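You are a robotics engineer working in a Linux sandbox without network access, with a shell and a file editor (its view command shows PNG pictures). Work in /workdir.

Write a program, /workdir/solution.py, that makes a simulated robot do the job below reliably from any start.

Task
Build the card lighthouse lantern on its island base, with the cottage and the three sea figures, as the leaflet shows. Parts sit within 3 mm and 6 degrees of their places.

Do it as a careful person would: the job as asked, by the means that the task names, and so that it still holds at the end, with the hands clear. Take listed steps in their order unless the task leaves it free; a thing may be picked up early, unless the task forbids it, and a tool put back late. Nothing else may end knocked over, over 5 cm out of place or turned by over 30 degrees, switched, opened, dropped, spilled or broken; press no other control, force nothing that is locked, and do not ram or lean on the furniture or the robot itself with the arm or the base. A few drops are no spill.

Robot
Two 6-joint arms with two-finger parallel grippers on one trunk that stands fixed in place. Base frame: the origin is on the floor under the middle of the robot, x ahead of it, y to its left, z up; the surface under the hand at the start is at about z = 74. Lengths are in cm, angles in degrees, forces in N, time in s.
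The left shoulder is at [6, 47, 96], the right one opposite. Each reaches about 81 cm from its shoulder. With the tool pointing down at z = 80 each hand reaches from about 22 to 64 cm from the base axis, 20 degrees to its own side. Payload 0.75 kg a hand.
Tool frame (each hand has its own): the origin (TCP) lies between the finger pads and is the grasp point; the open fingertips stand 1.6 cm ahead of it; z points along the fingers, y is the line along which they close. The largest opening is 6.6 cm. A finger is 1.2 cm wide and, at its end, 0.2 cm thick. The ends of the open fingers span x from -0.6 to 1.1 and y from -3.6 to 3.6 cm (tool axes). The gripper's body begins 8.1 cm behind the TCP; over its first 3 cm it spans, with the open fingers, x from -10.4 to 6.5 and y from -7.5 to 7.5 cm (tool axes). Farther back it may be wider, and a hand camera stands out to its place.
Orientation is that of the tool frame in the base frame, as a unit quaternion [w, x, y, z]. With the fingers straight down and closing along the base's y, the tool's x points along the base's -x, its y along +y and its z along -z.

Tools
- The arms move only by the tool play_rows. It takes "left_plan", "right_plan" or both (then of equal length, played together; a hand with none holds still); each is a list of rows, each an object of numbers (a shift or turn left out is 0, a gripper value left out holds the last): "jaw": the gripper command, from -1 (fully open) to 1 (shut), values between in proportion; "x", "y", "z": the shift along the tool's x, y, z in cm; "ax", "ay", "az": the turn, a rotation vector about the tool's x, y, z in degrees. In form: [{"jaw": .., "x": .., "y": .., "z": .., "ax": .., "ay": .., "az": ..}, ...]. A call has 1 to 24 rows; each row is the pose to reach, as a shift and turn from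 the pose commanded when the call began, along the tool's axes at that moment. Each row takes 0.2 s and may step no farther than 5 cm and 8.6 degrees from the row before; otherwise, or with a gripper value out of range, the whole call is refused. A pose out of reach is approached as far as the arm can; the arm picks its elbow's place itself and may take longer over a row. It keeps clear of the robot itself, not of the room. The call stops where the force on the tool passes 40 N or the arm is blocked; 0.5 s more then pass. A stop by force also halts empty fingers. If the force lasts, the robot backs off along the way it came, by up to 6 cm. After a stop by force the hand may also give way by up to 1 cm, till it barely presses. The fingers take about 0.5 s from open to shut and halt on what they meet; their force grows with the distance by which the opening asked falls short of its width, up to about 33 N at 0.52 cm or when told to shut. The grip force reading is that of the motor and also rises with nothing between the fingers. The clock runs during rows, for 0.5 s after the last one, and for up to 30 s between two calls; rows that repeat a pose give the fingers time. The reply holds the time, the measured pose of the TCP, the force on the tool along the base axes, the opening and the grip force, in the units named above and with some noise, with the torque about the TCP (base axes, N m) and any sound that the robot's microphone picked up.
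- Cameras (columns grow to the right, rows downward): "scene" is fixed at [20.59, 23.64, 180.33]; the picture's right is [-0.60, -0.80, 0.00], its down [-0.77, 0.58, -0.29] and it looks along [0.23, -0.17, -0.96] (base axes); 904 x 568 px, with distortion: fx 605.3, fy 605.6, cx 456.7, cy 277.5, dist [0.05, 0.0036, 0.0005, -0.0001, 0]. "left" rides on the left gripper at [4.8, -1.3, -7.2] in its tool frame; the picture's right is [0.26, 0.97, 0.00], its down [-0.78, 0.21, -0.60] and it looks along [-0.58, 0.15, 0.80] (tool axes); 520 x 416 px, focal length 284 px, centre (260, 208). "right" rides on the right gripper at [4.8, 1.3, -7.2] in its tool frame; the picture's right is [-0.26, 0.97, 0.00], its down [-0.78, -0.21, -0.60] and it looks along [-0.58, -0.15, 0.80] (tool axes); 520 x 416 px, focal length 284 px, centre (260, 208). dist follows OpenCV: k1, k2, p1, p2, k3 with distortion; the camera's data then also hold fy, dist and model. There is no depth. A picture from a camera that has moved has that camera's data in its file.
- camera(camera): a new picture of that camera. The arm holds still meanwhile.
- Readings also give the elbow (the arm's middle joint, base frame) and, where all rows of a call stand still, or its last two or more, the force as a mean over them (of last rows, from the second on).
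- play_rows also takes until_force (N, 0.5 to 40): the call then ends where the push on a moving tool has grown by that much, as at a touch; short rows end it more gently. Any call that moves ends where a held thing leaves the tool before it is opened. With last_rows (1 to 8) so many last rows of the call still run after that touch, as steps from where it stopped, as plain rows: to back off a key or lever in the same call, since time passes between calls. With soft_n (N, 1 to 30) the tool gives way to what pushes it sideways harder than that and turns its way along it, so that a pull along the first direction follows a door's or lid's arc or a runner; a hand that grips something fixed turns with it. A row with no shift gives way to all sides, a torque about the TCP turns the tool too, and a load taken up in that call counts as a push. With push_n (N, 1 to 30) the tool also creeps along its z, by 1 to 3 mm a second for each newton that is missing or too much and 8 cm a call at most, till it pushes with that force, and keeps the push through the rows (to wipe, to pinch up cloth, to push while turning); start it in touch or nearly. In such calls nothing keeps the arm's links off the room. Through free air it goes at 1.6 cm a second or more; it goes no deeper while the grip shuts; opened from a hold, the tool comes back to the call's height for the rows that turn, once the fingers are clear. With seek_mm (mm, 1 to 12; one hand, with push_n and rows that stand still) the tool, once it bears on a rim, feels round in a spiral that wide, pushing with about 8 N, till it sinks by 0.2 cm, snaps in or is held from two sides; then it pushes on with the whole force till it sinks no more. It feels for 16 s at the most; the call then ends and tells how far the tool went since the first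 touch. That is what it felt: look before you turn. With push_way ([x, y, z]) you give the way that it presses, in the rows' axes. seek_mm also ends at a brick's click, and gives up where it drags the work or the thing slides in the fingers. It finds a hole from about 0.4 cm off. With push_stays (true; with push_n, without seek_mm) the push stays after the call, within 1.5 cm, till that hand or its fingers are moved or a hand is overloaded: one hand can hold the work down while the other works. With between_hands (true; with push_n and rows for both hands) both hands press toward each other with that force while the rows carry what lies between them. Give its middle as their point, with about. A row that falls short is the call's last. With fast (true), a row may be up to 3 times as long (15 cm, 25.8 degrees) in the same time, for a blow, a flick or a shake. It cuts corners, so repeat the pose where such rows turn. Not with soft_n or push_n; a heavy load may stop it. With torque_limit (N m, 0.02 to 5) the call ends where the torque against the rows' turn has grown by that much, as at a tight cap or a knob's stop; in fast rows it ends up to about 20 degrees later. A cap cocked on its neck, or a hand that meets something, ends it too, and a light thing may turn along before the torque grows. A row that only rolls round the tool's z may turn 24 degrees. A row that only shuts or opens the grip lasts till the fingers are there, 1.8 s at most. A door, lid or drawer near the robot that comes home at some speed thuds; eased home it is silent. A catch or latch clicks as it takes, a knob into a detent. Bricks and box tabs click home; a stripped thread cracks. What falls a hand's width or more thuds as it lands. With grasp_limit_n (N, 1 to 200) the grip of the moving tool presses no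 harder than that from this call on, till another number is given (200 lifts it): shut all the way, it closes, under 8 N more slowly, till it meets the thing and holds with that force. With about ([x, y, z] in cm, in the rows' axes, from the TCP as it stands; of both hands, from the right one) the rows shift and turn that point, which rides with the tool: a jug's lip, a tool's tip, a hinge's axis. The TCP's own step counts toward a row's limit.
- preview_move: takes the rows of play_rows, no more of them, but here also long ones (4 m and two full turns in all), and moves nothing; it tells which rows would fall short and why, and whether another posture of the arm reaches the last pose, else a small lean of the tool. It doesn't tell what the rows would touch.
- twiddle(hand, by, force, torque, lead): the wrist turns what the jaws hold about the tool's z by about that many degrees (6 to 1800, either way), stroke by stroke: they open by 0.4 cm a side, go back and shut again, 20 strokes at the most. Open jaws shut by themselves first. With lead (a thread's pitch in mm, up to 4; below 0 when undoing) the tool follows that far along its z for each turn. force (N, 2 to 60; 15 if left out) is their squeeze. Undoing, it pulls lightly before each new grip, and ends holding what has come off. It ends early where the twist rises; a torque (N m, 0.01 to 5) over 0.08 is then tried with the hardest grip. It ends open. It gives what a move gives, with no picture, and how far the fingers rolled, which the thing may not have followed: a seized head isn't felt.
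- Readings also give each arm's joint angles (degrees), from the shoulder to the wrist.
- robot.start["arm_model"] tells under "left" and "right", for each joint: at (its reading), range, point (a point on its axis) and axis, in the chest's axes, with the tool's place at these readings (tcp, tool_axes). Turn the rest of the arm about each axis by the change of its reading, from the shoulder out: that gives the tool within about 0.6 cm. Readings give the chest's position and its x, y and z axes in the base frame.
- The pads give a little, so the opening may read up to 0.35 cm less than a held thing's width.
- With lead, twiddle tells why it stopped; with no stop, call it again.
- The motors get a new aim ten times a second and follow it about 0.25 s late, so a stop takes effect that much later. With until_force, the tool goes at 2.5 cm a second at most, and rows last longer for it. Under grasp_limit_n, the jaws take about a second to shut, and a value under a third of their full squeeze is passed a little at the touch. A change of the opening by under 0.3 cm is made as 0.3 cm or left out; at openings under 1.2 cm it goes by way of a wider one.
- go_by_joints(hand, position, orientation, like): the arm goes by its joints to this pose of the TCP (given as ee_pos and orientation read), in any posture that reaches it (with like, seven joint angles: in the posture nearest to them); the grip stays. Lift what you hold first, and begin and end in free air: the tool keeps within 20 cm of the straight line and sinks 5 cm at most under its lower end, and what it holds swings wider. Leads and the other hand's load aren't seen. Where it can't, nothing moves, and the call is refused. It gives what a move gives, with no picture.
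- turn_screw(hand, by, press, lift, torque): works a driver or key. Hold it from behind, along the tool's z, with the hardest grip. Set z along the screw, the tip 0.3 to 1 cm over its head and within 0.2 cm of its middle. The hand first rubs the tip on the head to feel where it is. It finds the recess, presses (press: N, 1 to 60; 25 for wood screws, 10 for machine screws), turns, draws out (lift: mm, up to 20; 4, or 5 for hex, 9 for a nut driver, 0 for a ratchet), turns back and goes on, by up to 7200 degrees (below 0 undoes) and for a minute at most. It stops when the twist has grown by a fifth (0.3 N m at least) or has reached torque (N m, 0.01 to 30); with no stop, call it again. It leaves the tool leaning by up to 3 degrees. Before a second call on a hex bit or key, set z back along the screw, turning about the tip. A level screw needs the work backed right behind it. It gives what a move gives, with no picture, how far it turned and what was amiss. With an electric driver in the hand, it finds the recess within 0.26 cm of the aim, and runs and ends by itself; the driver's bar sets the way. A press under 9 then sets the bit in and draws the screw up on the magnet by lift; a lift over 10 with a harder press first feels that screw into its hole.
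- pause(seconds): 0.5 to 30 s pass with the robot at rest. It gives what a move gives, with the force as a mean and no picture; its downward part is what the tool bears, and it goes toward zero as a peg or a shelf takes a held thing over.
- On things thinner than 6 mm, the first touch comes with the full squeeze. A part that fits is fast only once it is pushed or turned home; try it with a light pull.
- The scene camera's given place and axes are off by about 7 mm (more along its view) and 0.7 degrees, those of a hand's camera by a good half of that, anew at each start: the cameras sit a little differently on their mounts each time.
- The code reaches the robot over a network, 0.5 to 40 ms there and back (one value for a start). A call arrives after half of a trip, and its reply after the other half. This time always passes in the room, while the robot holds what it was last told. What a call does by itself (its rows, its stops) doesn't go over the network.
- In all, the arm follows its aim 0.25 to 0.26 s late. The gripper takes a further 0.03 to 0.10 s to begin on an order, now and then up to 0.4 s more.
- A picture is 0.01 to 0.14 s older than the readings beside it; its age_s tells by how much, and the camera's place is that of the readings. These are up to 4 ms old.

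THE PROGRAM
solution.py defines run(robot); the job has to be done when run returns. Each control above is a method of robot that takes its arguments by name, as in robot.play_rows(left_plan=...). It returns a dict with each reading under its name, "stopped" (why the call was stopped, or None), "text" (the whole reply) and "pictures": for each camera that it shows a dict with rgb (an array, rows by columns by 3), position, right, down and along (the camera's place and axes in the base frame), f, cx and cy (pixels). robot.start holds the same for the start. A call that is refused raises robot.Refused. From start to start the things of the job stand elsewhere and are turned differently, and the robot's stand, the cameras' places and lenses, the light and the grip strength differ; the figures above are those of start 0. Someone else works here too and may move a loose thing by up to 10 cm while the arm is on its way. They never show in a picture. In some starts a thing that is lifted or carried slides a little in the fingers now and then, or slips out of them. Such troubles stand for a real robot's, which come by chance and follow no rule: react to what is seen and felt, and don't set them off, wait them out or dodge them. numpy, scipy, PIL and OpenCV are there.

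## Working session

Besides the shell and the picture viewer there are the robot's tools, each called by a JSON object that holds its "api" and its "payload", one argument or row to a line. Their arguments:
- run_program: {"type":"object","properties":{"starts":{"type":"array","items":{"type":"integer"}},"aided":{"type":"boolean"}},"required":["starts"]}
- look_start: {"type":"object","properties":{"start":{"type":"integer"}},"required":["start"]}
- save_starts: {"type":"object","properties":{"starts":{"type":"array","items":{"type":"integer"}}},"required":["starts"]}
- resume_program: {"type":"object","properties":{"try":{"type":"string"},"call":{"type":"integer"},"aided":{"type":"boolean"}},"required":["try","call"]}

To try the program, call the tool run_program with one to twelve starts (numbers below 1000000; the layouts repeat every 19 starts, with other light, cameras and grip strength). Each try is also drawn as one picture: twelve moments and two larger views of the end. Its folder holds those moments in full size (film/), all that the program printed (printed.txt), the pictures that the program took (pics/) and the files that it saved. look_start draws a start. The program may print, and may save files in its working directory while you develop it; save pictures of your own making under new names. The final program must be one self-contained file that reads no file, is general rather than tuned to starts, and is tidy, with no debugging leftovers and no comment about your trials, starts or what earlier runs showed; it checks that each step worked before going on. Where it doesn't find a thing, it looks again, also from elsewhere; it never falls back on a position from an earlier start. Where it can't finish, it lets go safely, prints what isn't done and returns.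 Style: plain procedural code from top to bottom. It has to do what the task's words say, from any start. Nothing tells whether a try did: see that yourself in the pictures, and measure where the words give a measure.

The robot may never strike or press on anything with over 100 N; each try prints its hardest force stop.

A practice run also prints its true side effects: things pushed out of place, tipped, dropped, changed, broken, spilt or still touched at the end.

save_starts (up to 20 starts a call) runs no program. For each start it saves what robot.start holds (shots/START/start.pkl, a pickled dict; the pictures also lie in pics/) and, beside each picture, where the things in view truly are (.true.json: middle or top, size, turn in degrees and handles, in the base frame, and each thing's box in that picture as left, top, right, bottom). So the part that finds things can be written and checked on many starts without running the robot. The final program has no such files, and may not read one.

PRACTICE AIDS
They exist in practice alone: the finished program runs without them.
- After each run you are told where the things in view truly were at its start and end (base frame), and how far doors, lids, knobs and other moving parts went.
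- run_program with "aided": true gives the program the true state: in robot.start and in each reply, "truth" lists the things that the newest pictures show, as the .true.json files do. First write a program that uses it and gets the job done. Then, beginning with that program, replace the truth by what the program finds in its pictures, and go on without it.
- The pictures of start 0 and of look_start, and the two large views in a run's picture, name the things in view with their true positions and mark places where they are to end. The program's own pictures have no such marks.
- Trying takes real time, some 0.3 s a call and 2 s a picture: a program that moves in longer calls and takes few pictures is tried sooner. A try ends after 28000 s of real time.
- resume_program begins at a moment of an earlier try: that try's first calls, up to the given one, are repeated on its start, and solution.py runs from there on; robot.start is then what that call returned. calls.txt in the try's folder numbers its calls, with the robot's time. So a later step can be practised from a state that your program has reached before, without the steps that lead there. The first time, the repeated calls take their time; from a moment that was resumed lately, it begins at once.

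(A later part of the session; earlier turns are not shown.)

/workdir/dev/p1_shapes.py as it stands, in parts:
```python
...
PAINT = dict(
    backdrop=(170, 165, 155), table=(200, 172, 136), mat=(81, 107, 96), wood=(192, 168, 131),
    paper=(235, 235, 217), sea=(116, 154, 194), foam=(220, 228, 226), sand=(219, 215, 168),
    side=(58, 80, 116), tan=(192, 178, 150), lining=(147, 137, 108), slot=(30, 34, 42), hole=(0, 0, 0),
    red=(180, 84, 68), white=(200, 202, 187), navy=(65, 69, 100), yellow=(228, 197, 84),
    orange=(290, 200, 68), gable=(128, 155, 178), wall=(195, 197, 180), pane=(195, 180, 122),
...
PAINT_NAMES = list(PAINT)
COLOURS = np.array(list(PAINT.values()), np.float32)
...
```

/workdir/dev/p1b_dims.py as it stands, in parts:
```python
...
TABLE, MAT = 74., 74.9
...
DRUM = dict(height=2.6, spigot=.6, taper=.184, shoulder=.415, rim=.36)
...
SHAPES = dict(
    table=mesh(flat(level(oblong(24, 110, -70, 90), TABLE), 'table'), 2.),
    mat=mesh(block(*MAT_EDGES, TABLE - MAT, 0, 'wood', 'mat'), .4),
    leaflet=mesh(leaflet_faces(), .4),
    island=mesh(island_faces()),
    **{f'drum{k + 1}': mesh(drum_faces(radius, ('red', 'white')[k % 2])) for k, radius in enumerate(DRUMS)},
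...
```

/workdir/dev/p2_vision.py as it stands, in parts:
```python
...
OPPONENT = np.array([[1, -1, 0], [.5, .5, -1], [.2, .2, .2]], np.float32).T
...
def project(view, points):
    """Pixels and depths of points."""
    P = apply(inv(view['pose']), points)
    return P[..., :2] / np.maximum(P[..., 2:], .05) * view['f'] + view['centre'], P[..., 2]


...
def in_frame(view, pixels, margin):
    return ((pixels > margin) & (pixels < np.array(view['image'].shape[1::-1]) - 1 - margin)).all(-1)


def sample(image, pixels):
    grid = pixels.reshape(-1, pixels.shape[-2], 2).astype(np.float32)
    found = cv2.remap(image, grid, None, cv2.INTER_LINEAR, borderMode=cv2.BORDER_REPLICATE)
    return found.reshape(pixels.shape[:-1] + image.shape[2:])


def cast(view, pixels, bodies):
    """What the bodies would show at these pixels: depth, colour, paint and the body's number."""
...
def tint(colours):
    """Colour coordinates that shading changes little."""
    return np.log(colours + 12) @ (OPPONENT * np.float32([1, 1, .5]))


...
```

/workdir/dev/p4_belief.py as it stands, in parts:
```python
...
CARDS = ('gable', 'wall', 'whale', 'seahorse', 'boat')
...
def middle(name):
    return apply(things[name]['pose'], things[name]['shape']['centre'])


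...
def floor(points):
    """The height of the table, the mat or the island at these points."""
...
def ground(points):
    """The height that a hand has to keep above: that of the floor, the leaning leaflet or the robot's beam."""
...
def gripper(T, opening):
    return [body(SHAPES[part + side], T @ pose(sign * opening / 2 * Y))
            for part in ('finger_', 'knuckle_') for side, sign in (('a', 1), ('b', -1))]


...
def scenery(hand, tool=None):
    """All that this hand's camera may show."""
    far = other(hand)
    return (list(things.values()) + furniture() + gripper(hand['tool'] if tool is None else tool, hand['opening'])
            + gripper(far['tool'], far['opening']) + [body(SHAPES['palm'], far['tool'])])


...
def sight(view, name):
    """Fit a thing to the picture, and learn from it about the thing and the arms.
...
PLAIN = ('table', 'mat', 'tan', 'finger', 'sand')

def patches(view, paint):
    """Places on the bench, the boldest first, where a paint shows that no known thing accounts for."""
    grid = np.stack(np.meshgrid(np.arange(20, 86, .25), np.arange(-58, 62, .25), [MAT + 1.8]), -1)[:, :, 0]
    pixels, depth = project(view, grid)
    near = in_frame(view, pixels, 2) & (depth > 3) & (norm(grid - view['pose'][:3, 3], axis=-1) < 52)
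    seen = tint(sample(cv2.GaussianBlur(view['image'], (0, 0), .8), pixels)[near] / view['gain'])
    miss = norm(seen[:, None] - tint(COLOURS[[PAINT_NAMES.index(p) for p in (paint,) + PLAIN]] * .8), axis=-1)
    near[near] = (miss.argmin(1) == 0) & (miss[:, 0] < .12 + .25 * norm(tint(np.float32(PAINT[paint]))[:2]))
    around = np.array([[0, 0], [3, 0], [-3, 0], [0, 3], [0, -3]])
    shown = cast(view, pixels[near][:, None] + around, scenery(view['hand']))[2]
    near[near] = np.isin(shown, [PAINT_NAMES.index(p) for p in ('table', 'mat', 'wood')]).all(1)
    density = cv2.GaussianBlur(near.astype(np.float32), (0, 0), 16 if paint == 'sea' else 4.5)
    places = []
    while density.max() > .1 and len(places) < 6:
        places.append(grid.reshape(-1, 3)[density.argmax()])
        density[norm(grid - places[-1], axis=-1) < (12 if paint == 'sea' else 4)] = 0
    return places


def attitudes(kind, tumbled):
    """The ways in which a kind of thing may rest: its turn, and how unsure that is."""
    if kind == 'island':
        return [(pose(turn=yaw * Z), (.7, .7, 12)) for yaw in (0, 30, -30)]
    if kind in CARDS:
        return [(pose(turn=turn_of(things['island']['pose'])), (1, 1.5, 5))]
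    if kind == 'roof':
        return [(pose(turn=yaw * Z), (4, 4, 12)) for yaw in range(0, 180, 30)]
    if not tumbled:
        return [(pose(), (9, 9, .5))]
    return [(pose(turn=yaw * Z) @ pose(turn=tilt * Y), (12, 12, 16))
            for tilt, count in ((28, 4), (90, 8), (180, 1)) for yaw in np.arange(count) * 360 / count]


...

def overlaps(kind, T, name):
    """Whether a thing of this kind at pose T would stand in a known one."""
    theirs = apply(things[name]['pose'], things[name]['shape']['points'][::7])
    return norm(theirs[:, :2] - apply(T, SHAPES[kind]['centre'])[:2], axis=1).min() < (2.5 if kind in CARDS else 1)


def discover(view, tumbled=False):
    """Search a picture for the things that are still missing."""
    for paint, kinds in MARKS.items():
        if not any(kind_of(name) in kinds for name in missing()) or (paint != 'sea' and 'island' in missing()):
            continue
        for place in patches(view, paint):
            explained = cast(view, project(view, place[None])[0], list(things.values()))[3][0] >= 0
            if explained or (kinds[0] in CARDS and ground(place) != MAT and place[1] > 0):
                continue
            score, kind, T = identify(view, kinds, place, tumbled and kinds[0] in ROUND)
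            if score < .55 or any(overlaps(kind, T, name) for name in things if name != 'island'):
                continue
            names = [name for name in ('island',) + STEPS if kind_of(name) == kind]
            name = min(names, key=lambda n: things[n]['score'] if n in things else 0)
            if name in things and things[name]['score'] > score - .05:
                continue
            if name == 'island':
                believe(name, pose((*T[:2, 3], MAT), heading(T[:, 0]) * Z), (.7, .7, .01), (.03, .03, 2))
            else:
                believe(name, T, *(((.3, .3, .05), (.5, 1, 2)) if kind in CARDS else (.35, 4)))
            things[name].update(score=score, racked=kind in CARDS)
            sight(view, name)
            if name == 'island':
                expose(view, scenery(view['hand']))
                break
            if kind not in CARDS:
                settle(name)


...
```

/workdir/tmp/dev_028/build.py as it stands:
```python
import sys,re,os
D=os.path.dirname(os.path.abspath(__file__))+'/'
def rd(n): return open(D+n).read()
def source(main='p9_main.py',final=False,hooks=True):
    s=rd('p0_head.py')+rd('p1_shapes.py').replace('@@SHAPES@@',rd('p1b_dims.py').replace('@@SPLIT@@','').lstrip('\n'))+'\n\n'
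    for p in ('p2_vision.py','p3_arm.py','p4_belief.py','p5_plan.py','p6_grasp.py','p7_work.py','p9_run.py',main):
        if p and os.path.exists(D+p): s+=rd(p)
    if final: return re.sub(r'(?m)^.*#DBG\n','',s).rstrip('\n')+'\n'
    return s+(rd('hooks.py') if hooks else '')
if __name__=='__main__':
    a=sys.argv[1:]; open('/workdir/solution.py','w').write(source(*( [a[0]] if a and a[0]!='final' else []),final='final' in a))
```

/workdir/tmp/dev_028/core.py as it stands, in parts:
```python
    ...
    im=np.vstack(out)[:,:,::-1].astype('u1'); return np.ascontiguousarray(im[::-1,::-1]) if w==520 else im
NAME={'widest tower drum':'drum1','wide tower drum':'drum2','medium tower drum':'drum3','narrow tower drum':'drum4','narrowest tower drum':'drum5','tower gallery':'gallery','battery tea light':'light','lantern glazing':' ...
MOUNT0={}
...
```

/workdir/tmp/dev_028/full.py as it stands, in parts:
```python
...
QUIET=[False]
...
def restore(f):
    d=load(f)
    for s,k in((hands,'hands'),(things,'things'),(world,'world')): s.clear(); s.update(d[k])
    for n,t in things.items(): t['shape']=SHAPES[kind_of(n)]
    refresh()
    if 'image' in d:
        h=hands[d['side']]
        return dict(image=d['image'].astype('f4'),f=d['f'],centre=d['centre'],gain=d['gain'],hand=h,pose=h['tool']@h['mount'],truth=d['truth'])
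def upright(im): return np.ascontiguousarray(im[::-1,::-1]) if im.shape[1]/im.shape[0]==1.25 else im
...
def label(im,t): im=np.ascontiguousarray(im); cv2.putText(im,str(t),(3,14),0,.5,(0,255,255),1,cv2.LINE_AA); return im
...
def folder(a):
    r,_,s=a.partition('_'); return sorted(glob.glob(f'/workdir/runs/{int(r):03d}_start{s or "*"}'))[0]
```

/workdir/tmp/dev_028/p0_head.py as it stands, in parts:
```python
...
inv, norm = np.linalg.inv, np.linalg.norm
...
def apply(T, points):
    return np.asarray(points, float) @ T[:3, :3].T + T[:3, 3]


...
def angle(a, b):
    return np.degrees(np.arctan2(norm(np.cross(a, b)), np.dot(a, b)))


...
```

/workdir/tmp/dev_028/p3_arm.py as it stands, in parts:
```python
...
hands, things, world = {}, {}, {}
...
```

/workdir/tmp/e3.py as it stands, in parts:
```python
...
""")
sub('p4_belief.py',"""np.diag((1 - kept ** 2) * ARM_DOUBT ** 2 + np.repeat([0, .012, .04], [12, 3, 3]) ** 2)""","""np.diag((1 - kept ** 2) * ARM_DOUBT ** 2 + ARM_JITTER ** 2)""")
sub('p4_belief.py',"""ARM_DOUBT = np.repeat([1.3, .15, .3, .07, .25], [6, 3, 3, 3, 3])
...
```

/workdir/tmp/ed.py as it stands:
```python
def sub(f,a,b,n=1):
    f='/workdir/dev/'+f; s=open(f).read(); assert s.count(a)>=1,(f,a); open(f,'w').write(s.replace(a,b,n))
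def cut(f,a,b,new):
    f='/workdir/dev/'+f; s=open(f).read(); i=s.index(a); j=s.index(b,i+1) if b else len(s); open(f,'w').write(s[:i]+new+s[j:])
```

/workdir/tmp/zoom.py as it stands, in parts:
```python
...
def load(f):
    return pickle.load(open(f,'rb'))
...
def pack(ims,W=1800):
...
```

```bash
cd /workdir; cat tmp/sheet.py tmp/crop.py; grep -E "PIC" runs/029_start56/log.txt | head -28 | cut -c1-80
```

```text
import sys; sys.path.insert(0,'/workdir/dev')
from full import *
# sheet.py run scale n1 n2 ... (a-b ranges)
d=folder(sys.argv[1]); ns=[]
for a in sys.argv[3:]:
    ns+=list(range(int(a.split('-')[0]),int(a.split('-')[-1])+1))
cv2.imwrite('/workdir/tmp/a.png',pack([raw(f'{d}/s{n:03d}.pk',float(sys.argv[2])) for n in ns if os.path.exists(f'{d}/s{n:03d}.pk')],1600))
import sys; sys.path.insert(0,'/workdir/dev')
from full import *
# crop.py run name half scale ns... : crops around a thing; scale<0 -> with overlay
d=folder(sys.argv[1]); ns=[]; name=sys.argv[2]; half=float(sys.argv[3]); W=int(sys.argv[4]); QUIET[0]=True
for a in sys.argv[5:]: ns+=list(range(int(a.split('-')[0]),int(a.split('-')[-1])+1))
ims=[]
for n in ns:
    v=restore(f'{d}/s{n:03d}.pk')
    P=middle(name) if name in things else apply(things['island']['pose'],eval(name))
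    c,z=project(v,P); r=half*v['f']/z; s=abs(W)/2/r
    im=v['image'][:,:,::-1].astype('u1')
    M=np.array([[s,0,abs(W)/2-s*c[0]],[0,s,abs(W)/2-s*c[1]]]); out=cv2.warpAffine(im,M,(abs(W),abs(W)),flags=cv2.INTER_CUBIC)
    if W<0:
        sight(v,'island'); B=scenery(v['hand']); mv=[b for b in B if b['name'] and b['name']!='island']
        for b in mv:
            if norm(middle(b['name'])-P)<half*2:
                for p in outline(v,[b],[o for o in B if o is not b],2,np.array([-.3,.3]))[1]: cv2.circle(out,tuple(int(x) for x in M@[*p,1]),1,(0,255,0) if b['name']==name else (0,0,255),-1)
    ims.append(label(out[::-1,::-1],f"{n} {v['hand']['side'][0]}"))
cv2.imwrite('/workdir/tmp/a.png',pack(ims,1600))
5|6|7 PIC 1 left [1.11 1.15 1.23]
7|25|114 PIC 2 left [1.23 1.24 1.32]
9|40|166 PIC 3 left [1.33 1.35 1.44]
11|54|224 PIC 4 left [1.23 1.25 1.34]
14|76|326 PIC 5 right [1.02 1.01 1.06]
16|82|350 PIC 6 right [1.28 1.27 1.35]
18|91|366 PIC 7 right [1.18 1.17 1.24]
20|95|371 PIC 8 right [1.18 1.18 1.24]
23|100|378 PIC 9 left [1.20 1.21 1.27]
25|132|517 PIC 10 left [1.26 1.26 1.34]
27|138|521 PIC 11 left [1.29 1.30 1.39]
29|172|600 PIC 12 left [1.23 1.26 1.34]
31|204|675 PIC 13 left [1.06 1.06 1.13]
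33|234|730 PIC 14 left [1.15 1.17 1.25]
36|268|799 PIC 15 right [1.03 1.03 1.09]
38|271|803 PIC 16 right [1.24 1.24 1.31]
40|294|844 PIC 17 right [1.24 1.23 1.30]
42|298|847 PIC 18 right [1.16 1.16 1.23]
44|321|891 PIC 19 right [0.96 0.94 0.99]
46|325|894 PIC 20 right [1.21 1.21 1.27]
49|334|904 PIC 21 left [1.26 1.27 1.36]
51|362|961 PIC 22 left [1.24 1.27 1.36]
53|384|1008 PIC 23 left [1.17 1.20 1.28]
56|401|1037 PIC 24 right [1.17 1.17 1.23]
60|406|1041 PIC 25 right [1.16 1.15 1.22]
74|432|1069 PIC 26 right [1.14 1.13 1.20]
75|432|1071 PIC 27 left [1.09 1.10 1.16]
94|455|1096 PIC 28 right [1.12 1.10 1.17]
```

```bash
cd /workdir; export OMP_NUM_THREADS=1; python tmp/sheet.py 29_56 .6 1-4 9-14 21-23; for d in runs/02[89]_start*; do echo "$(basename $d) last: $(grep FOUND $d/log.txt | tail -1 | cut -c1-70)"; done
```

```text
028_start26 last: 16|70|291 FOUND boat [35.42 -22.51 78.61] [-1.07 -0.02 -1.95] 0.87 Non
028_start27 last: 23|92|354 FOUND drum1 [59.87 23.19 76.52] [0.54 -0.41 0.56] 0.85 ([59.
028_start33 last: 16|78|326 FOUND boat [35.83 -22.28 78.33] [-1.30 -0.66 -1.58] 0.94 Non
028_start34 last: 53|234|728 FOUND glazing [49.43 38.77 76.00] [-0.70 -0.45 -0.08] 0.83 
028_start35 last: 16|68|273 FOUND boat [36.53 -21.91 78.40] [-1.15 -0.60 -1.23] 0.89 Non
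028_start36 last: 16|60|239 FOUND light [33.51 -14.83 76.55] [1.28 -0.27 0.37] 0.75 ([33
028_start38 last: 16|74|305 FOUND boat [36.76 -17.13 78.28] [-0.65 -0.27 -0.04] 0.90 Non
028_start39 last: 16|64|254 FOUND boat [36.10 -22.45 78.49] [-1.37 -0.54 -1.00] 0.92 Non
028_start42 last: 42|129|377 FOUND seahorse [40.21 -35.58 78.24] [0.26 -0.17 1.02] 0.61 
028_start43 last: 27|90|305 FOUND light [33.80 38.70 75.51] [-0.09 0.38 0.03] 0.67 ([34.
029_start40 last: 23|86|410 FOUND drum4 [71.25 18.24 76.44] [68.70 67.52 -70.69] 0.62 ([
029_start41 last: 23|96|384 FOUND glazing [73.99 25.90 75.95] [0.45 0.14 0.14] 0.80 ([73
029_start44 last: 42|129|400 FOUND seahorse [39.63 -35.51 78.18] [0.51 -0.46 -0.06] 0.79
029_start47 last: 16|66|275 FOUND boat [37.22 -21.88 78.30] [-1.19 -0.46 0.03] 0.90 None
029_start48 last: 16|70|307 FOUND boat [37.34 -22.06 78.50] [-1.28 -0.78 0.65] 0.92 None
029_start49 last: 16|82|342 FOUND seahorse [38.18 -26.01 78.11] [0.20 -0.36 -1.54] 0.89 
029_start50 last: 42|180|689 FOUND seahorse [44.58 -40.27 78.20] [-0.12 -0.15 0.30] 0.88
029_start52 last: 16|67|276 FOUND boat [35.94 -22.40 78.59] [-1.14 -0.43 -1.07] 0.89 Non
029_start56 last: 53|384|1015 FOUND drum2 [30.76 37.87 75.62] [-1.16 0.38 -0.07] 0.87 ([
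029_start61 last: 42|145|461 FOUND seahorse [40.57 -35.50 78.07] [0.48 -0.21 1.14] 0.80 
```

View /workdir/tmp/a.png

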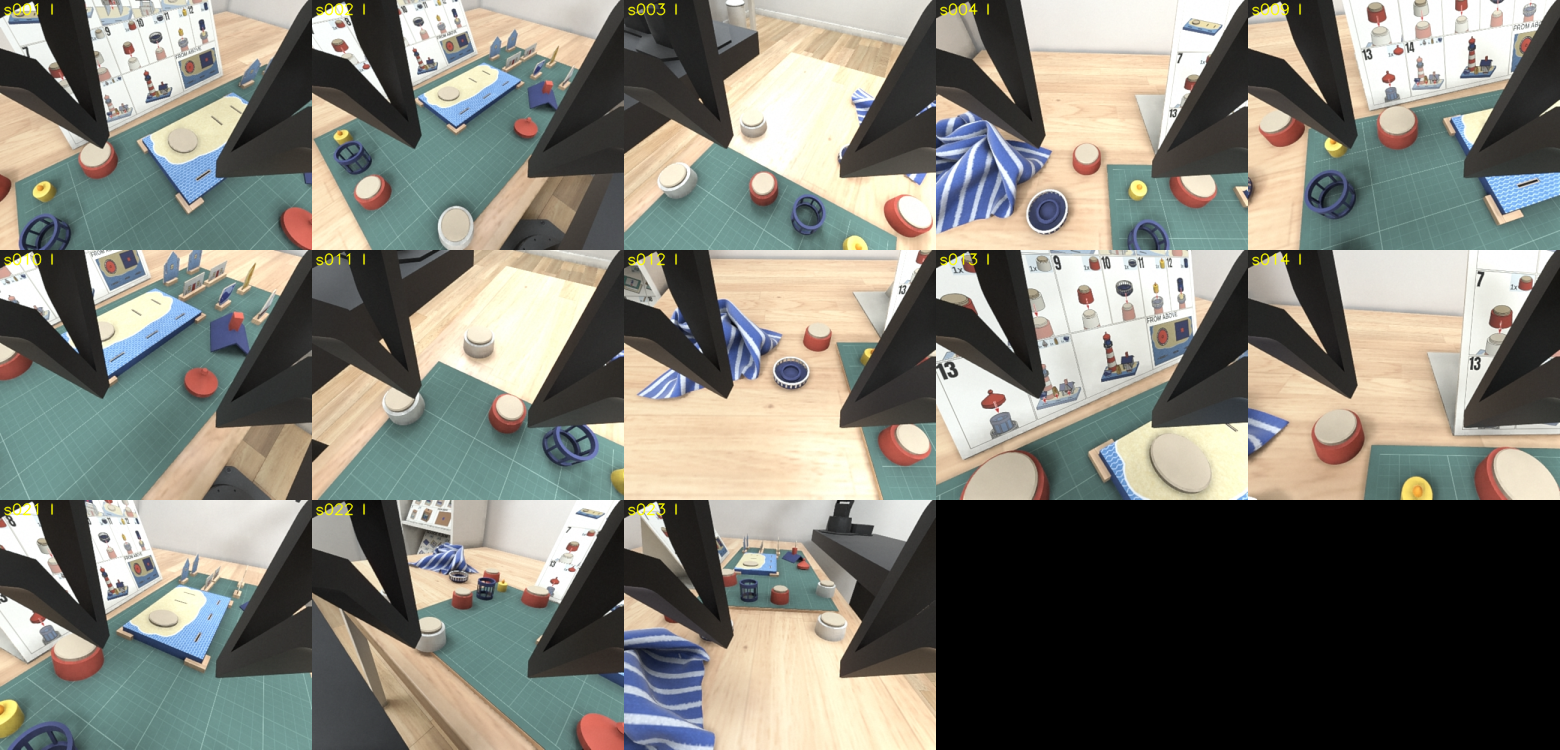

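```bash
cd /workdir; export OMP_NUM_THREADS=1; cat > tmp/d11.py <<'E'
import sys; sys.path.insert(0,'/workdir/dev')
from full import *
ims=[]
for a in sys.argv[2:]:
    r,n=a.split(':'); v=restore(f'{folder(r)}/s{int(n):03d}.pk'); QUIET[0]=True; sight(v,'island')
    P=patches(v,sys.argv[1]); print(a,[p[:2].tolist() for p in P])
    grid = np.stack(np.meshgrid(np.arange(20, 86, .25), np.arange(-58, 62, .25), [MAT + 1.8]), -1)[:, :, 0]
    pixels, depth = project(v, grid); paint=sys.argv[1]
    near = in_frame(v, pixels, 2) & (depth > 3) & (norm(grid - v['pose'][:3, 3], axis=-1) < 52)
    seen = tint(sample(cv2.GaussianBlur(v['image'], (0, 0), .8), pixels)[near] / v['gain'])
    miss = norm(seen[:, None] - tint(COLOURS[[PAINT_NAMES.index(p) for p in (paint,) + PLAIN]] * .8), axis=-1)
    near[near] = (miss.argmin(1) == 0) & (miss[:, 0] < .12 + .25 * norm(tint(np.float32(PAINT[paint]))[:2]))
    im=v['image'][:,:,::-1].astype('u1').copy()
    for p in pixels[near]: cv2.circle(im,tuple(int(x) for x in p),0,(255,0,255),-1)
    for k,p in enumerate(P): cv2.circle(im,tuple(int(x) for x in project(v,p)[0]),8,(0,255,0),2)
    ims.append(label(upright(im),a))
cv2.imwrite('/workdir/tmp/a.png',pack(ims,1600))
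E
python tmp/d11.py white 29_56:3 29_56:11 29_56:23 29_40:3 29_40:4 29_40:9; grep -E "identify|PIC" runs/029_start40/log.txt | grep -E "drum4|drum2|PIC" | head -60 | cut -c1-120
```

```text
29_56:3 [[36.75, 43.25], [35.5, 47.25], [37.75, 39.25], [38.5, 35.25], [32.75, 42.75], [35.25, 61.75]]
29_56:11 [[34.0, 42.25], [36.0, 58.75], [34.25, 46.25], [30.75, 31.0], [40.0, 38.75], [39.75, 34.75]]
29_56:23 [[57.75, 45.25], [51.0, 55.75], [30.25, 40.5], [54.25, 53.25], [50.5, 51.75], [53.75, 45.0]]
29_40:3 [[38.25, 35.25], [38.25, 39.25]]
29_40:4 [[78.25, 18.0], [74.25, 18.75], [70.25, 19.5], [81.0, 15.0], [81.75, 20.0], [66.25, 20.25]]
29_40:9 [[85.75, 18.75], [75.5, 19.25], [79.75, 19.25], [71.5, 19.5], [67.5, 19.5]]
5|6|6 PIC 1 left [1.01 1.03 1.11]
5|6|114   identify [46.25 24.50 76.70] False drum2 0.94 0.54
7|29|127 PIC 2 left [1.13 1.10 1.12]
9|40|157 PIC 3 left [1.13 1.10 1.11]
9|40|180   identify [38.50 35.25 76.70] False drum4 0.04 0.01
9|40|182   identify [38.25 39.25 76.70] False drum4 0.00 0.00
11|49|187 PIC 4 left [1.09 1.06 1.08]
11|49|201   identify [78.50 18.00 76.70] False drum2 0.20 0.19
11|49|203   identify [74.50 18.75 76.70] False drum4 0.06 0.05
11|49|204   identify [70.50 19.50 76.70] False drum4 0.11 0.09
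11|49|208   identify [81.00 14.75 76.70] False drum2 0.17 0.10
11|49|210   identify [82.00 20.00 76.70] False drum4 0.16 0.07
11|49|213   identify [66.50 20.25 76.70] False drum2 0.20 0.15
14|58|217 PIC 5 right [1.29 1.22 1.24]
16|67|268 PIC 6 right [1.36 1.29 1.32]
18|75|288 PIC 7 right [1.15 1.09 1.10]
18|75|293   identify [27.50 -58.00 76.70] False drum2 0.06 0.02
18|75|294   identify [27.25 -54.00 76.70] False drum2 0.06 0.05
18|75|296   identify [27.25 -50.00 76.70] False drum4 0.05 0.04
20|81|300 PIC 8 right [1.22 1.16 1.17]
20|81|304   identify [79.00 -21.75 76.70] False drum2 0.19 0.11
20|81|305   identify [75.00 -22.25 76.70] False drum4 0.05 0.05
20|81|307   identify [66.00 -33.75 76.70] False drum4 0.11 0.07
20|81|309   identify [71.00 -22.75 76.70] False drum2 0.04 0.01
23|86|313 PIC 9 left [1.05 1.01 1.03]
23|86|320   identify [79.25 19.25 76.70] False drum4 0.19 0.09
23|86|321   identify [75.00 19.25 76.70] False drum4 0.24 0.23
23|86|324   identify [83.50 19.00 76.70] False drum4 0.29 0.24
23|86|326   identify [71.00 19.50 76.70] False drum4 0.34 0.30
23|86|329   identify [67.00 19.50 76.70] False drum2 0.21 0.16
23|86|353   identify [79.25 19.25 76.70] True drum2 0.50 0.49
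23|86|371   identify [75.00 19.25 76.70] True drum2 0.60 0.58
23|86|387   identify [83.50 19.00 76.70] True drum4 0.51 0.47
23|86|409   identify [71.00 19.50 76.70] True drum4 0.62 0.46
27|123|488 PIC 10 right [1.17 1.11 1.14]
31|128|494 PIC 11 right [1.13 1.07 1.09]
44|153|526 PIC 12 right [1.09 1.03 1.05]
45|153|528 PIC 13 left [0.96 0.92 0.94]
52|162|539 PIC 14 right [1.11 1.05 1.06]
53|162|541 PIC 15 left [0.94 0.90 0.91]
57|165|548 PIC 16 right [1.19 1.13 1.15]
58|165|550 PIC 17 left [0.88 0.84 0.85]
62|171|557 PIC 18 right [1.13 1.07 1.09]
63|171|559 PIC 19 left [0.99 0.95 0.95]
67|183|567 PIC 20 right [1.22 1.16 1.17]
71|187|572 PIC 21 right [1.15 1.09 1.11]
85|211|599 PIC 22 right [1.04 0.98 1.00]
86|211|601 PIC 23 left [1.12 1.08 1.09]
102|230|623 PIC 24 right [1.05 0.99 1.01]
103|230|624 PIC 25 left [0.91 0.88 0.89]
107|233|631 PIC 26 right [1.10 1.04 1.06]
108|233|634 PIC 27 left [0.96 0.93 0.94]
113|240|643 PIC 28 right [1.05 1.00 1.01]
114|240|644 PIC 29 left [0.95 0.91 0.92]
118|248|652 PIC 30 right [1.19 1.15 1.17]
125|256|659 PIC 31 right [1.21 1.15 1.18]
136|273|685 PIC 32 right [1.19 1.13 1.14]
137|273|687 PIC 33 left [0.90 0.86 0.86]
144|282|699 PIC 34 right [1.13 1.07 1.10]
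145|282|700 PIC 35 left [0.99 0.95 0.96]
```

View /workdir/tmp/a.png

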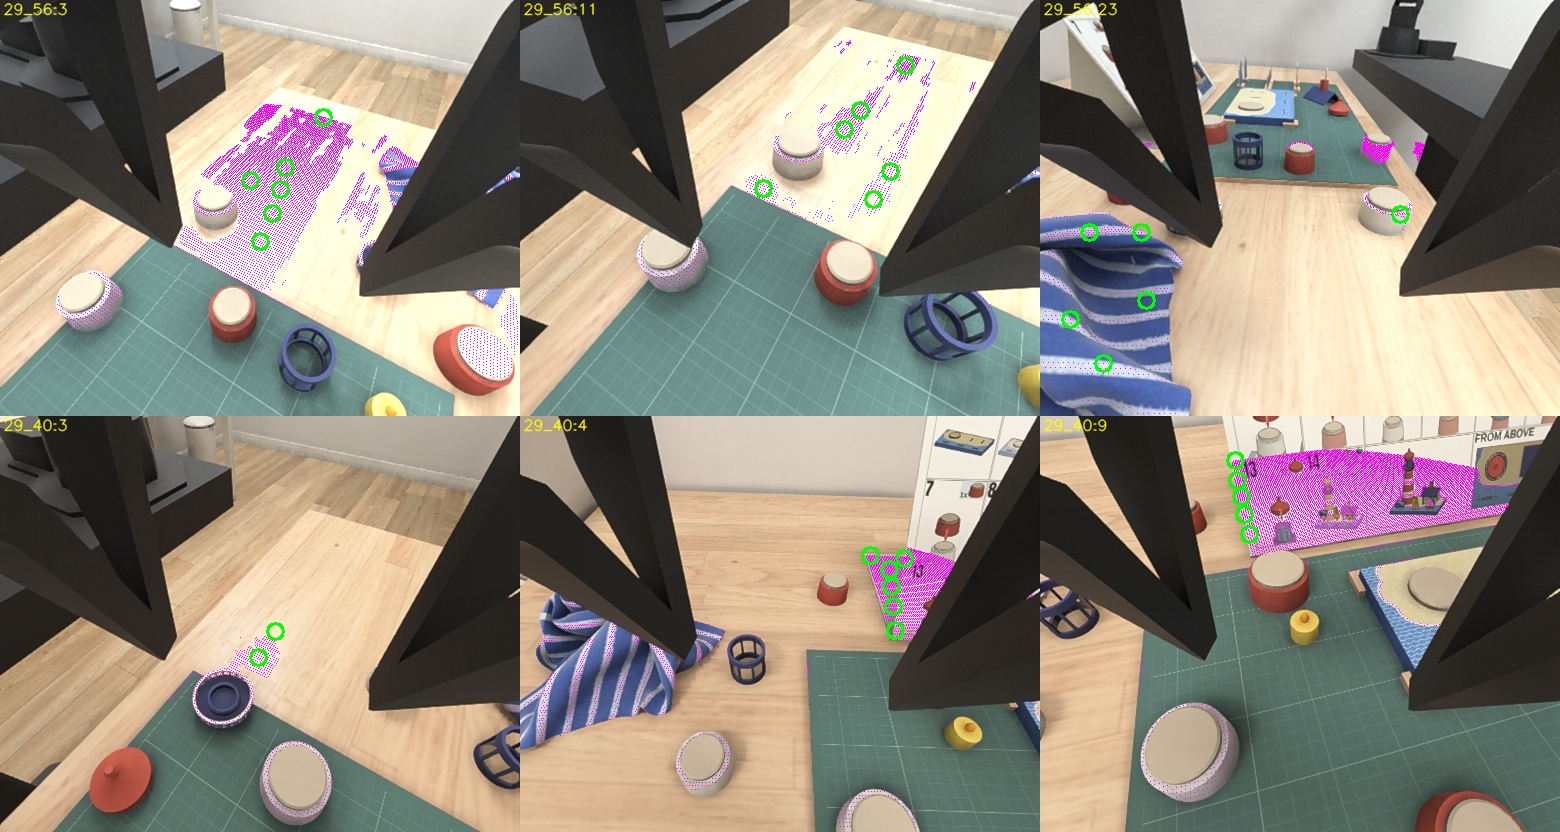

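```bash
cd /workdir; export OMP_NUM_THREADS=1; cat > tmp/d12.py <<'E'
import sys,re; sys.path.insert(0,'/workdir/dev')
from full import *
QUIET[0]=True
def discs(view,eps=.05,lim=.12,ret=False):
    grid = np.stack(np.meshgrid(np.arange(20, 86, .15), np.arange(-58, 62, .15), [TABLE + 3.2]), -1)[:, :, 0]
    pixels, depth = project(view, grid)
    near = in_frame(view, pixels, 2) & (depth > 3) & (norm(grid - view['pose'][:3, 3], axis=-1) < 52)
    seen = np.log(sample(cv2.GaussianBlur(view['image'], (0, 0), .8), pixels) + 12) @ OPPONENT
    dy, dx = np.gradient(seen, axis=(0, 1))
    grain = ((dx + 1j * dy) ** 2).sum(-1)
    grain *= near / (abs(grain) + eps ** 2)
    u = np.arange(-20, 21) * .15
    u = u + 1j * u[:, None]
    ring = ((1.6 < abs(u)) & (abs(u) < 2.9))
    ring = ring * np.exp(2j * np.angle(u)) / ring.sum()
    score = sum(cv2.filter2D(part(grain), -1, part(ring)) for part in (np.real, np.imag))
    places = []
    while score.max() > lim and len(places) < 12:
        places.append((grid.reshape(-1, 3)[score.argmax()],score.max()))
        score[norm(grid - places[-1][0], axis=-1) < 4] = 0
    return places
if __name__=='__main__':
  rows=[]
  for d in sorted(glob.glob('/workdir/runs/02[89]_start*')):
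    log=open(d+'/log.txt').read(); n=len(re.findall(r' PIC ',log[:log.index('FOUND')]))
    T={}
    for k in range(1,n+1):
        for t in load(f'{d}/s{k:03d}.pk')['truth']: T.setdefault(t['name'],t)
    for k in range(1,min(n,14)+1):
        v=restore(f'{d}/s{k:03d}.pk')
        if 'island' not in things or v['hand']['side']!='left': continue
        sight(v,'island')
        for nm in ('drum2','drum4'): things.pop(nm,None)
        C=[np.array(T[x]['centre']) for x in ('wide tower drum','narrow tower drum')]
        B=gripper(v['hand']['tool'],6.6)
        vis=[]
        for c in C:
            P=c+np.r_[ring(2.3,1.,8),ring(2.6,-1.5,8)]; px,dp=project(v,P)
            vis.append(in_frame(v,px,2).all() and (dp>3).all() and (cast(v,px[:,None],B)[3]>=0).mean()<.2 and norm(c-v['pose'][:3,3])<48)
        if not any(vis): continue
        old=patches(v,'white'); new={e:discs(v,e,.05) for e in (.01,.02,.04)}
        for c,ok in zip(C,vis):
            if not ok: continue
            cp=project(v,c)[0]; dist=lambda p: norm(project(v,p)[0]-cp)/v['f']*project(v,c)[1]
            o=min([dist(p) for p in old]+[99]); s=''
            for e,L in new.items():
                allp=[np.array(t['centre']) for t in T.values()]
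                hit=[(i,sc,dist(p)) for i,(p,sc) in enumerate(L) if dist(p)<3.5][:1]
                junk=max([sc for p,sc in L if min(norm((p-a)[:2]) for a in allp)>5]+[0])
                s+=f' | {hit[0][1] if hit else 0:.2f} r{hit[0][0] if hit else -1} j{junk:.2f}'
            print(os.path.basename(d)[1:],k,'table' if c[2]<76 else 'mat  ',f'{norm(c-v["pose"][:3,3]):.0f} old {o:.1f}',s,flush=True)
E
time python tmp/d12.py > tmp/d12.txt; grep table tmp/d12.txt; grep -c mat tmp/d12.txt; grep mat tmp/d12.txt | head -30
```

```text
28_start33 4 table 29 old 2.4  | 0.71 r0 j0.42 | 0.60 r0 j0.39 | 0.43 r1 j0.33
28_start34 3 table 33 old 18.3  | 0.56 r2 j0.26 | 0.49 r3 j0.23 | 0.37 r3 j0.20
28_start34 4 table 30 old 2.1  | 0.70 r1 j0.42 | 0.59 r1 j0.40 | 0.42 r3 j0.33
28_start34 12 table 31 old 1.6  | 0.65 r0 j0.48 | 0.54 r0 j0.45 | 0.37 r3 j0.38
28_start34 14 table 21 old 2.5  | 0.60 r0 j0.27 | 0.53 r0 j0.27 | 0.42 r0 j0.24
28_start35 4 table 36 old 1.2  | 0.68 r0 j0.41 | 0.53 r0 j0.38 | 0.32 r1 j0.32
28_start39 3 table 32 old 2.4  | 0.59 r1 j0.25 | 0.49 r1 j0.23 | 0.35 r1 j0.20
28_start42 3 table 30 old 1.8  | 0.60 r0 j0.36 | 0.54 r0 j0.33 | 0.43 r1 j0.28
28_start42 3 table 31 old 6.8  | 0.52 r1 j0.36 | 0.42 r2 j0.33 | 0.30 r2 j0.28
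28_start42 4 table 27 old 3.1  | 0.70 r0 j0.45 | 0.62 r0 j0.41 | 0.47 r1 j0.36
28_start42 11 table 28 old 1.6  | 0.54 r1 j0.32 | 0.47 r1 j0.25 | 0.36 r1 j0.20
28_start42 12 table 29 old 8.0  | 0.65 r0 j0.46 | 0.56 r0 j0.41 | 0.42 r0 j0.33
28_start42 12 table 23 old 12.8  | 0.62 r1 j0.46 | 0.52 r1 j0.41 | 0.37 r1 j0.33
29_start40 4 table 28 old 20.1  | 0.73 r0 j0.41 | 0.61 r0 j0.38 | 0.43 r1 j0.33
29_start41 4 table 37 old 1.6  | 0.54 r2 j0.42 | 0.43 r2 j0.39 | 0.29 r4 j0.34
29_start44 3 table 29 old 1.4  | 0.59 r2 j0.34 | 0.51 r2 j0.30 | 0.36 r2 j0.26
29_start44 9 table 34 old 1.4  | 0.68 r0 j0.32 | 0.55 r0 j0.29 | 0.37 r1 j0.26
29_start44 9 table 25 old 1.4  | 0.50 r2 j0.32 | 0.44 r2 j0.29 | 0.35 r2 j0.26
29_start47 3 table 31 old 1.3  | 0.64 r0 j0.23 | 0.53 r0 j0.20 | 0.38 r2 j0.17
29_start52 4 table 28 old 2.3  | 0.70 r0 j0.43 | 0.60 r0 j0.40 | 0.45 r1 j0.35
29_start56 3 table 35 old 5.1  | 0.50 r4 j0.35 | 0.41 r4 j0.31 | 0.29 r4 j0.25
29_start56 11 table 30 old 5.3  | 0.53 r1 j0.23 | 0.45 r1 j0.20 | 0.33 r2 j0.16
29_start61 3 table 30 old 6.8  | 0.60 r0 j0.38 | 0.54 r0 j0.34 | 0.43 r1 j0.28
29_start61 3 table 31 old 3.8  | 0.55 r1 j0.38 | 0.44 r2 j0.34 | 0.30 r2 j0.28
29_start61 4 table 27 old 2.9  | 0.70 r0 j0.40 | 0.61 r0 j0.36 | 0.46 r0 j0.31
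29_start61 11 table 27 old 1.4  | 0.52 r1 j0.33 | 0.46 r1 j0.26 | 0.37 r1 j0.19
29_start61 12 table 29 old 7.6  | 0.64 r0 j0.51 | 0.56 r0 j0.48 | 0.42 r0 j0.40
29_start61 12 table 23 old 1.8  | 0.54 r1 j0.51 | 0.46 r2 j0.48 | 0.32 r2 j0.40
33
28_start26 2 mat   33 old 2.0  | 0.74 r1 j0.53 | 0.67 r1 j0.42 | 0.55 r1 j0.30
28_start26 2 mat   32 old 1.8  | 0.71 r2 j0.53 | 0.63 r2 j0.42 | 0.50 r2 j0.30
28_start26 3 mat   26 old 2.4  | 0.72 r1 j0.31 | 0.66 r1 j0.29 | 0.55 r1 j0.24
28_start27 4 mat   28 old 2.2  | 0.71 r1 j0.39 | 0.64 r0 j0.35 | 0.51 r1 j0.29
28_start27 9 mat   23 old 2.0  | 0.49 r3 j0.49 | 0.45 r2 j0.40 | 0.37 r2 j0.29
28_start33 2 mat   36 old 1.6  | 0.79 r0 j0.52 | 0.70 r0 j0.39 | 0.54 r0 j0.24
28_start34 2 mat   28 old 2.1  | 0.71 r2 j0.50 | 0.61 r2 j0.39 | 0.47 r2 j0.26
28_start34 10 mat   21 old 1.9  | 0.61 r1 j0.33 | 0.54 r1 j0.30 | 0.44 r1 j0.23
28_start34 11 mat   21 old 1.7  | 0.67 r1 j0.27 | 0.59 r1 j0.23 | 0.47 r1 j0.16
28_start35 2 mat   32 old 1.5  | 0.75 r1 j0.52 | 0.66 r1 j0.38 | 0.52 r2 j0.23
28_start36 2 mat   30 old 2.2  | 0.75 r1 j0.53 | 0.66 r0 j0.39 | 0.51 r1 j0.23
28_start36 2 mat   30 old 1.6  | 0.76 r0 j0.53 | 0.66 r1 j0.39 | 0.51 r2 j0.23
28_start38 2 mat   29 old 1.7  | 0.71 r0 j0.51 | 0.62 r0 j0.41 | 0.48 r0 j0.29
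28_start38 3 mat   28 old 8.3  | 0.68 r0 j0.28 | 0.60 r0 j0.24 | 0.47 r1 j0.18
28_start43 2 mat   32 old 1.9  | 0.76 r2 j0.52 | 0.68 r2 j0.42 | 0.55 r2 j0.30
28_start43 2 mat   29 old 1.4  | 0.72 r3 j0.52 | 0.62 r3 j0.42 | 0.47 r4 j0.30
28_start43 10 mat   24 old 2.1  | 0.63 r2 j0.33 | 0.57 r2 j0.31 | 0.49 r2 j0.25
28_start43 10 mat   21 old 1.6  | 0.73 r1 j0.33 | 0.65 r1 j0.31 | 0.50 r1 j0.25
29_start40 2 mat   34 old 1.6  | 0.76 r3 j0.53 | 0.68 r3 j0.41 | 0.56 r3 j0.28
29_start40 3 mat   26 old 2.3  | 0.73 r1 j0.26 | 0.67 r1 j0.25 | 0.56 r1 j0.22
29_start40 9 mat   21 old 1.8  | 0.68 r0 j0.48 | 0.62 r0 j0.38 | 0.51 r0 j0.29
29_start41 2 mat   34 old 1.8  | 0.77 r1 j0.52 | 0.69 r1 j0.42 | 0.57 r1 j0.30
29_start47 2 mat   30 old 1.9  | 0.69 r1 j0.49 | 0.59 r1 j0.39 | 0.46 r2 j0.28
29_start48 2 mat   31 old 2.6  | 0.75 r1 j0.54 | 0.67 r1 j0.40 | 0.54 r1 j0.25
29_start48 2 mat   40 old 1.7  | 0.71 r2 j0.54 | 0.62 r2 j0.40 | 0.49 r2 j0.25
29_start48 3 mat   26 old 2.1  | 0.73 r0 j0.31 | 0.65 r0 j0.30 | 0.51 r0 j0.27
29_start48 4 mat   29 old 2.4  | 0.75 r0 j0.43 | 0.64 r0 j0.40 | 0.48 r0 j0.33
29_start49 2 mat   27 old 2.1  | 0.78 r0 j0.52 | 0.68 r0 j0.39 | 0.54 r0 j0.28
29_start49 3 mat   29 old 1.3  | 0.68 r2 j0.39 | 0.62 r2 j0.35 | 0.52 r2 j0.28
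29_start50 10 mat   22 old 1.7  | 0.64 r0 j0.53 | 0.57 r0 j0.43 | 0.45 r1 j0.31
real	0m54.811s
user	0m49.186s
sys	0m1.303s
```

```bash
cd /workdir/dev; cat > ../tmp/e4.py <<'E'
from ed import *
cut('p4_belief.py','def patches(view','def attitudes','''def from_above(view, height, step):
    """A grid over the bench at some height, which of its points the picture shows, their pixels and their colours."""
    grid = np.stack(np.meshgrid(np.arange(20, 86, step), np.arange(-58, 62, step), [height]), -1)[:, :, 0]
    pixels, depth = project(view, grid)
    near = in_frame(view, pixels, 2) & (depth > 3) & (norm(grid - view['pose'][:3, 3], axis=-1) < 52)
    return grid, near, pixels, sample(cv2.GaussianBlur(view['image'], (0, 0), .8), pixels)


def peaks(grid, values, least, apart):
    places = []
    while values.max() > least and len(places) < 7:
        places.append(grid.reshape(-1, 3)[values.argmax()])
        values[norm(grid - places[-1], axis=-1) < apart] = 0
    return places


def patches(view, paint):
    """Places on the bench, the boldest first, where a paint shows that no known thing accounts for."""
    grid, near, pixels, colours = from_above(view, MAT + 1.8, .25)
    seen = tint(colours[near] / view['gain'])
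    miss = norm(seen[:, None] - tint(COLOURS[[PAINT_NAMES.index(p) for p in (paint,) + PLAIN]] * .8), axis=-1)
    near[near] = (miss.argmin(1) == 0) & (miss[:, 0] < .12 + .25 * norm(tint(np.float32(PAINT[paint]))[:2]))
    around = np.array([[0, 0], [3, 0], [-3, 0], [0, 3], [0, -3]])
    shown = cast(view, pixels[near][:, None] + around, scenery(view['hand']))[2]
    near[near] = np.isin(shown, [PAINT_NAMES.index(p) for p in ('table', 'mat', 'wood')]).all(1)
    blur, apart = (16, 12) if paint == 'sea' else (4.5, 4)
    return peaks(grid, cv2.GaussianBlur(near.astype(np.float32), (0, 0), blur), .1, apart)


def discs(view):
    """Places under circles as wide as a drum's top. A white drum has little colour to tell it from the table."""
    step, height = .15, DRUM['height'] + DRUM['spigot']
    grid, near, _, colours = from_above(view, TABLE + height, step)
    dy, dx = np.gradient(np.log(colours + 12) @ OPPONENT, axis=(0, 1))
    grain = ((dx + 1j * dy) ** 2).sum(-1)
    grain *= near / (abs(grain) + 1e-4)
    offsets = step * (np.arange(-20, 21) + 1j * np.arange(-20, 21)[:, None])
    rim = (1.6 < abs(offsets)) & (abs(offsets) < 2.9)
    radial = rim * np.exp(2j * np.angle(offsets)) / rim.sum()
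    roundness = sum(cv2.filter2D(part(grain), -1, part(radial)) for part in (np.real, np.imag))
    return [top - height / 2 * Z for top in peaks(grid, roundness, .42, 4)]


def screened(point):
    """Whether a point is so far under the leaflet or the robot's beam that no part can be there."""
    return ground(point + np.outer((-1.5, 1.5), Y)).max() > floor(point) + 3


''')
sub('p4_belief.py',"""        for place in patches(view, paint):
""","""        for place in (discs(view) if paint == 'white' and not tumbled else []) + patches(view, paint):
""")
sub('p4_belief.py',"""            if explained or (kinds[0] in CARDS""","""            if explained or screened(place) or (kinds[0] in CARDS""")
sub('p4_belief.py',"""def overlaps(kind, T, name):
    \"\"\"Whether a thing of this kind at pose T would stand in a known one.\"\"\"
    theirs = apply(things[name]['pose'], things[name]['shape']['points'][::7])
    return norm(theirs[:, :2] - apply(T, SHAPES[kind]['centre'])[:2], axis=1).min() < (2.5 if kind in CARDS else 1)
""","""def overlaps(kind, T):
    \"\"\"Whether a thing of this kind at pose T would stand in a known part or in the leaflet.\"\"\"
    centre = apply(T, SHAPES[kind]['centre'])
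    distances = [norm((apply(things[name]['pose'], things[name]['shape']['points'][::7]) - centre)[:, :2], axis=1).min()
                 for name in things if name != 'island']
    return min(distances, default=np.inf) < (2.5 if kind in CARDS else 1) or screened(centre)
""")
sub('p4_belief.py',"any(overlaps(kind, T, name) for name in things if name != 'island')","overlaps(kind, T)")
E
PYTHONPATH=../tmp python ../tmp/e4.py; cd ..; export OMP_NUM_THREADS=1; cat > tmp/d13.py <<'E'
import sys,re; sys.path.insert(0,'/workdir/dev')
from full import *
QUIET[0]=True
for d in sorted(glob.glob('/workdir/runs/02[89]_start*'))[int(sys.argv[1])::2]:
    log=open(d+'/log.txt').read(); n=len(re.findall(r' PIC ',log[:log.index('FOUND')]))
    T={}
    for k in range(1,n+1):
        for t in load(f'{d}/s{k:03d}.pk')['truth']: T.setdefault(t['name'],t)
    C=dict(drum2=np.array(T['wide tower drum']['centre']),drum4=np.array(T['narrow tower drum']['centre']))
    out=[]
    for k in range(2,5):
        v=restore(f'{d}/s{k:03d}.pk')
        sight(v,'island')
        for nm in C: things.pop(nm,None)
        t0=time.time(); discover(v)
        out.append(f"{k}({time.time()-t0:.0f}s):"+','.join(f"{nm[-1]} {things[nm]['score']:.2f} e{norm(middle(nm)-C[nm]):.1f}" for nm in C if nm in things))
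    print(os.path.basename(d),[('T' if c[2]<76 else 'm') for c in C.values()],' | '.join(out),flush=True)
E
(python tmp/d13.py 0 > tmp/o0.txt & python tmp/d13.py 1 > tmp/o1.txt; wait); cat tmp/o0.txt tmp/o1.txt
```

```text
028_start26 ['m', 'm'] 2(12s):2 0.94 e0.5,4 0.92 e0.6 | 3(6s):2 0.96 e0.6 | 4(5s):
028_start33 ['T', 'm'] 2(5s):4 0.92 e0.8 | 3(8s): | 4(7s):2 0.86 e0.6
028_start35 ['T', 'm'] 2(11s):4 0.92 e0.3 | 3(6s):4 0.84 e0.3 | 4(2s):2 0.91 e0.6
028_start38 ['m', 'm'] 2(13s):2 0.95 e0.3,4 0.93 e0.2 | 3(10s):2 0.87 e0.2 | 4(5s):
028_start42 ['T', 'T'] 2(10s):4 0.86 e0.9 | 3(6s):2 0.82 e0.8,4 0.66 e0.8 | 4(5s):2 0.89 e0.7
029_start40 ['m', 'T'] 2(11s):2 0.94 e0.4 | 3(8s):2 0.95 e0.4 | 4(5s):2 0.92 e0.4,4 0.88 e0.6Traceback (most recent call last):
  File "/workdir/tmp/d13.py", line 13, in <module>
    sight(v,'island')
    ~~~~~^^^^^^^^^^^^
  File "sol", line 986, in sight
  File "sol", line 822, in middle
KeyError: 'island'
Traceback (most recent call last):
  File "/workdir/tmp/d13.py", line 13, in <module>
    sight(v,'island')
    ~~~~~^^^^^^^^^^^^
  File "sol", line 986, in sight
  File "sol", line 822, in middle
KeyError: 'island'
```

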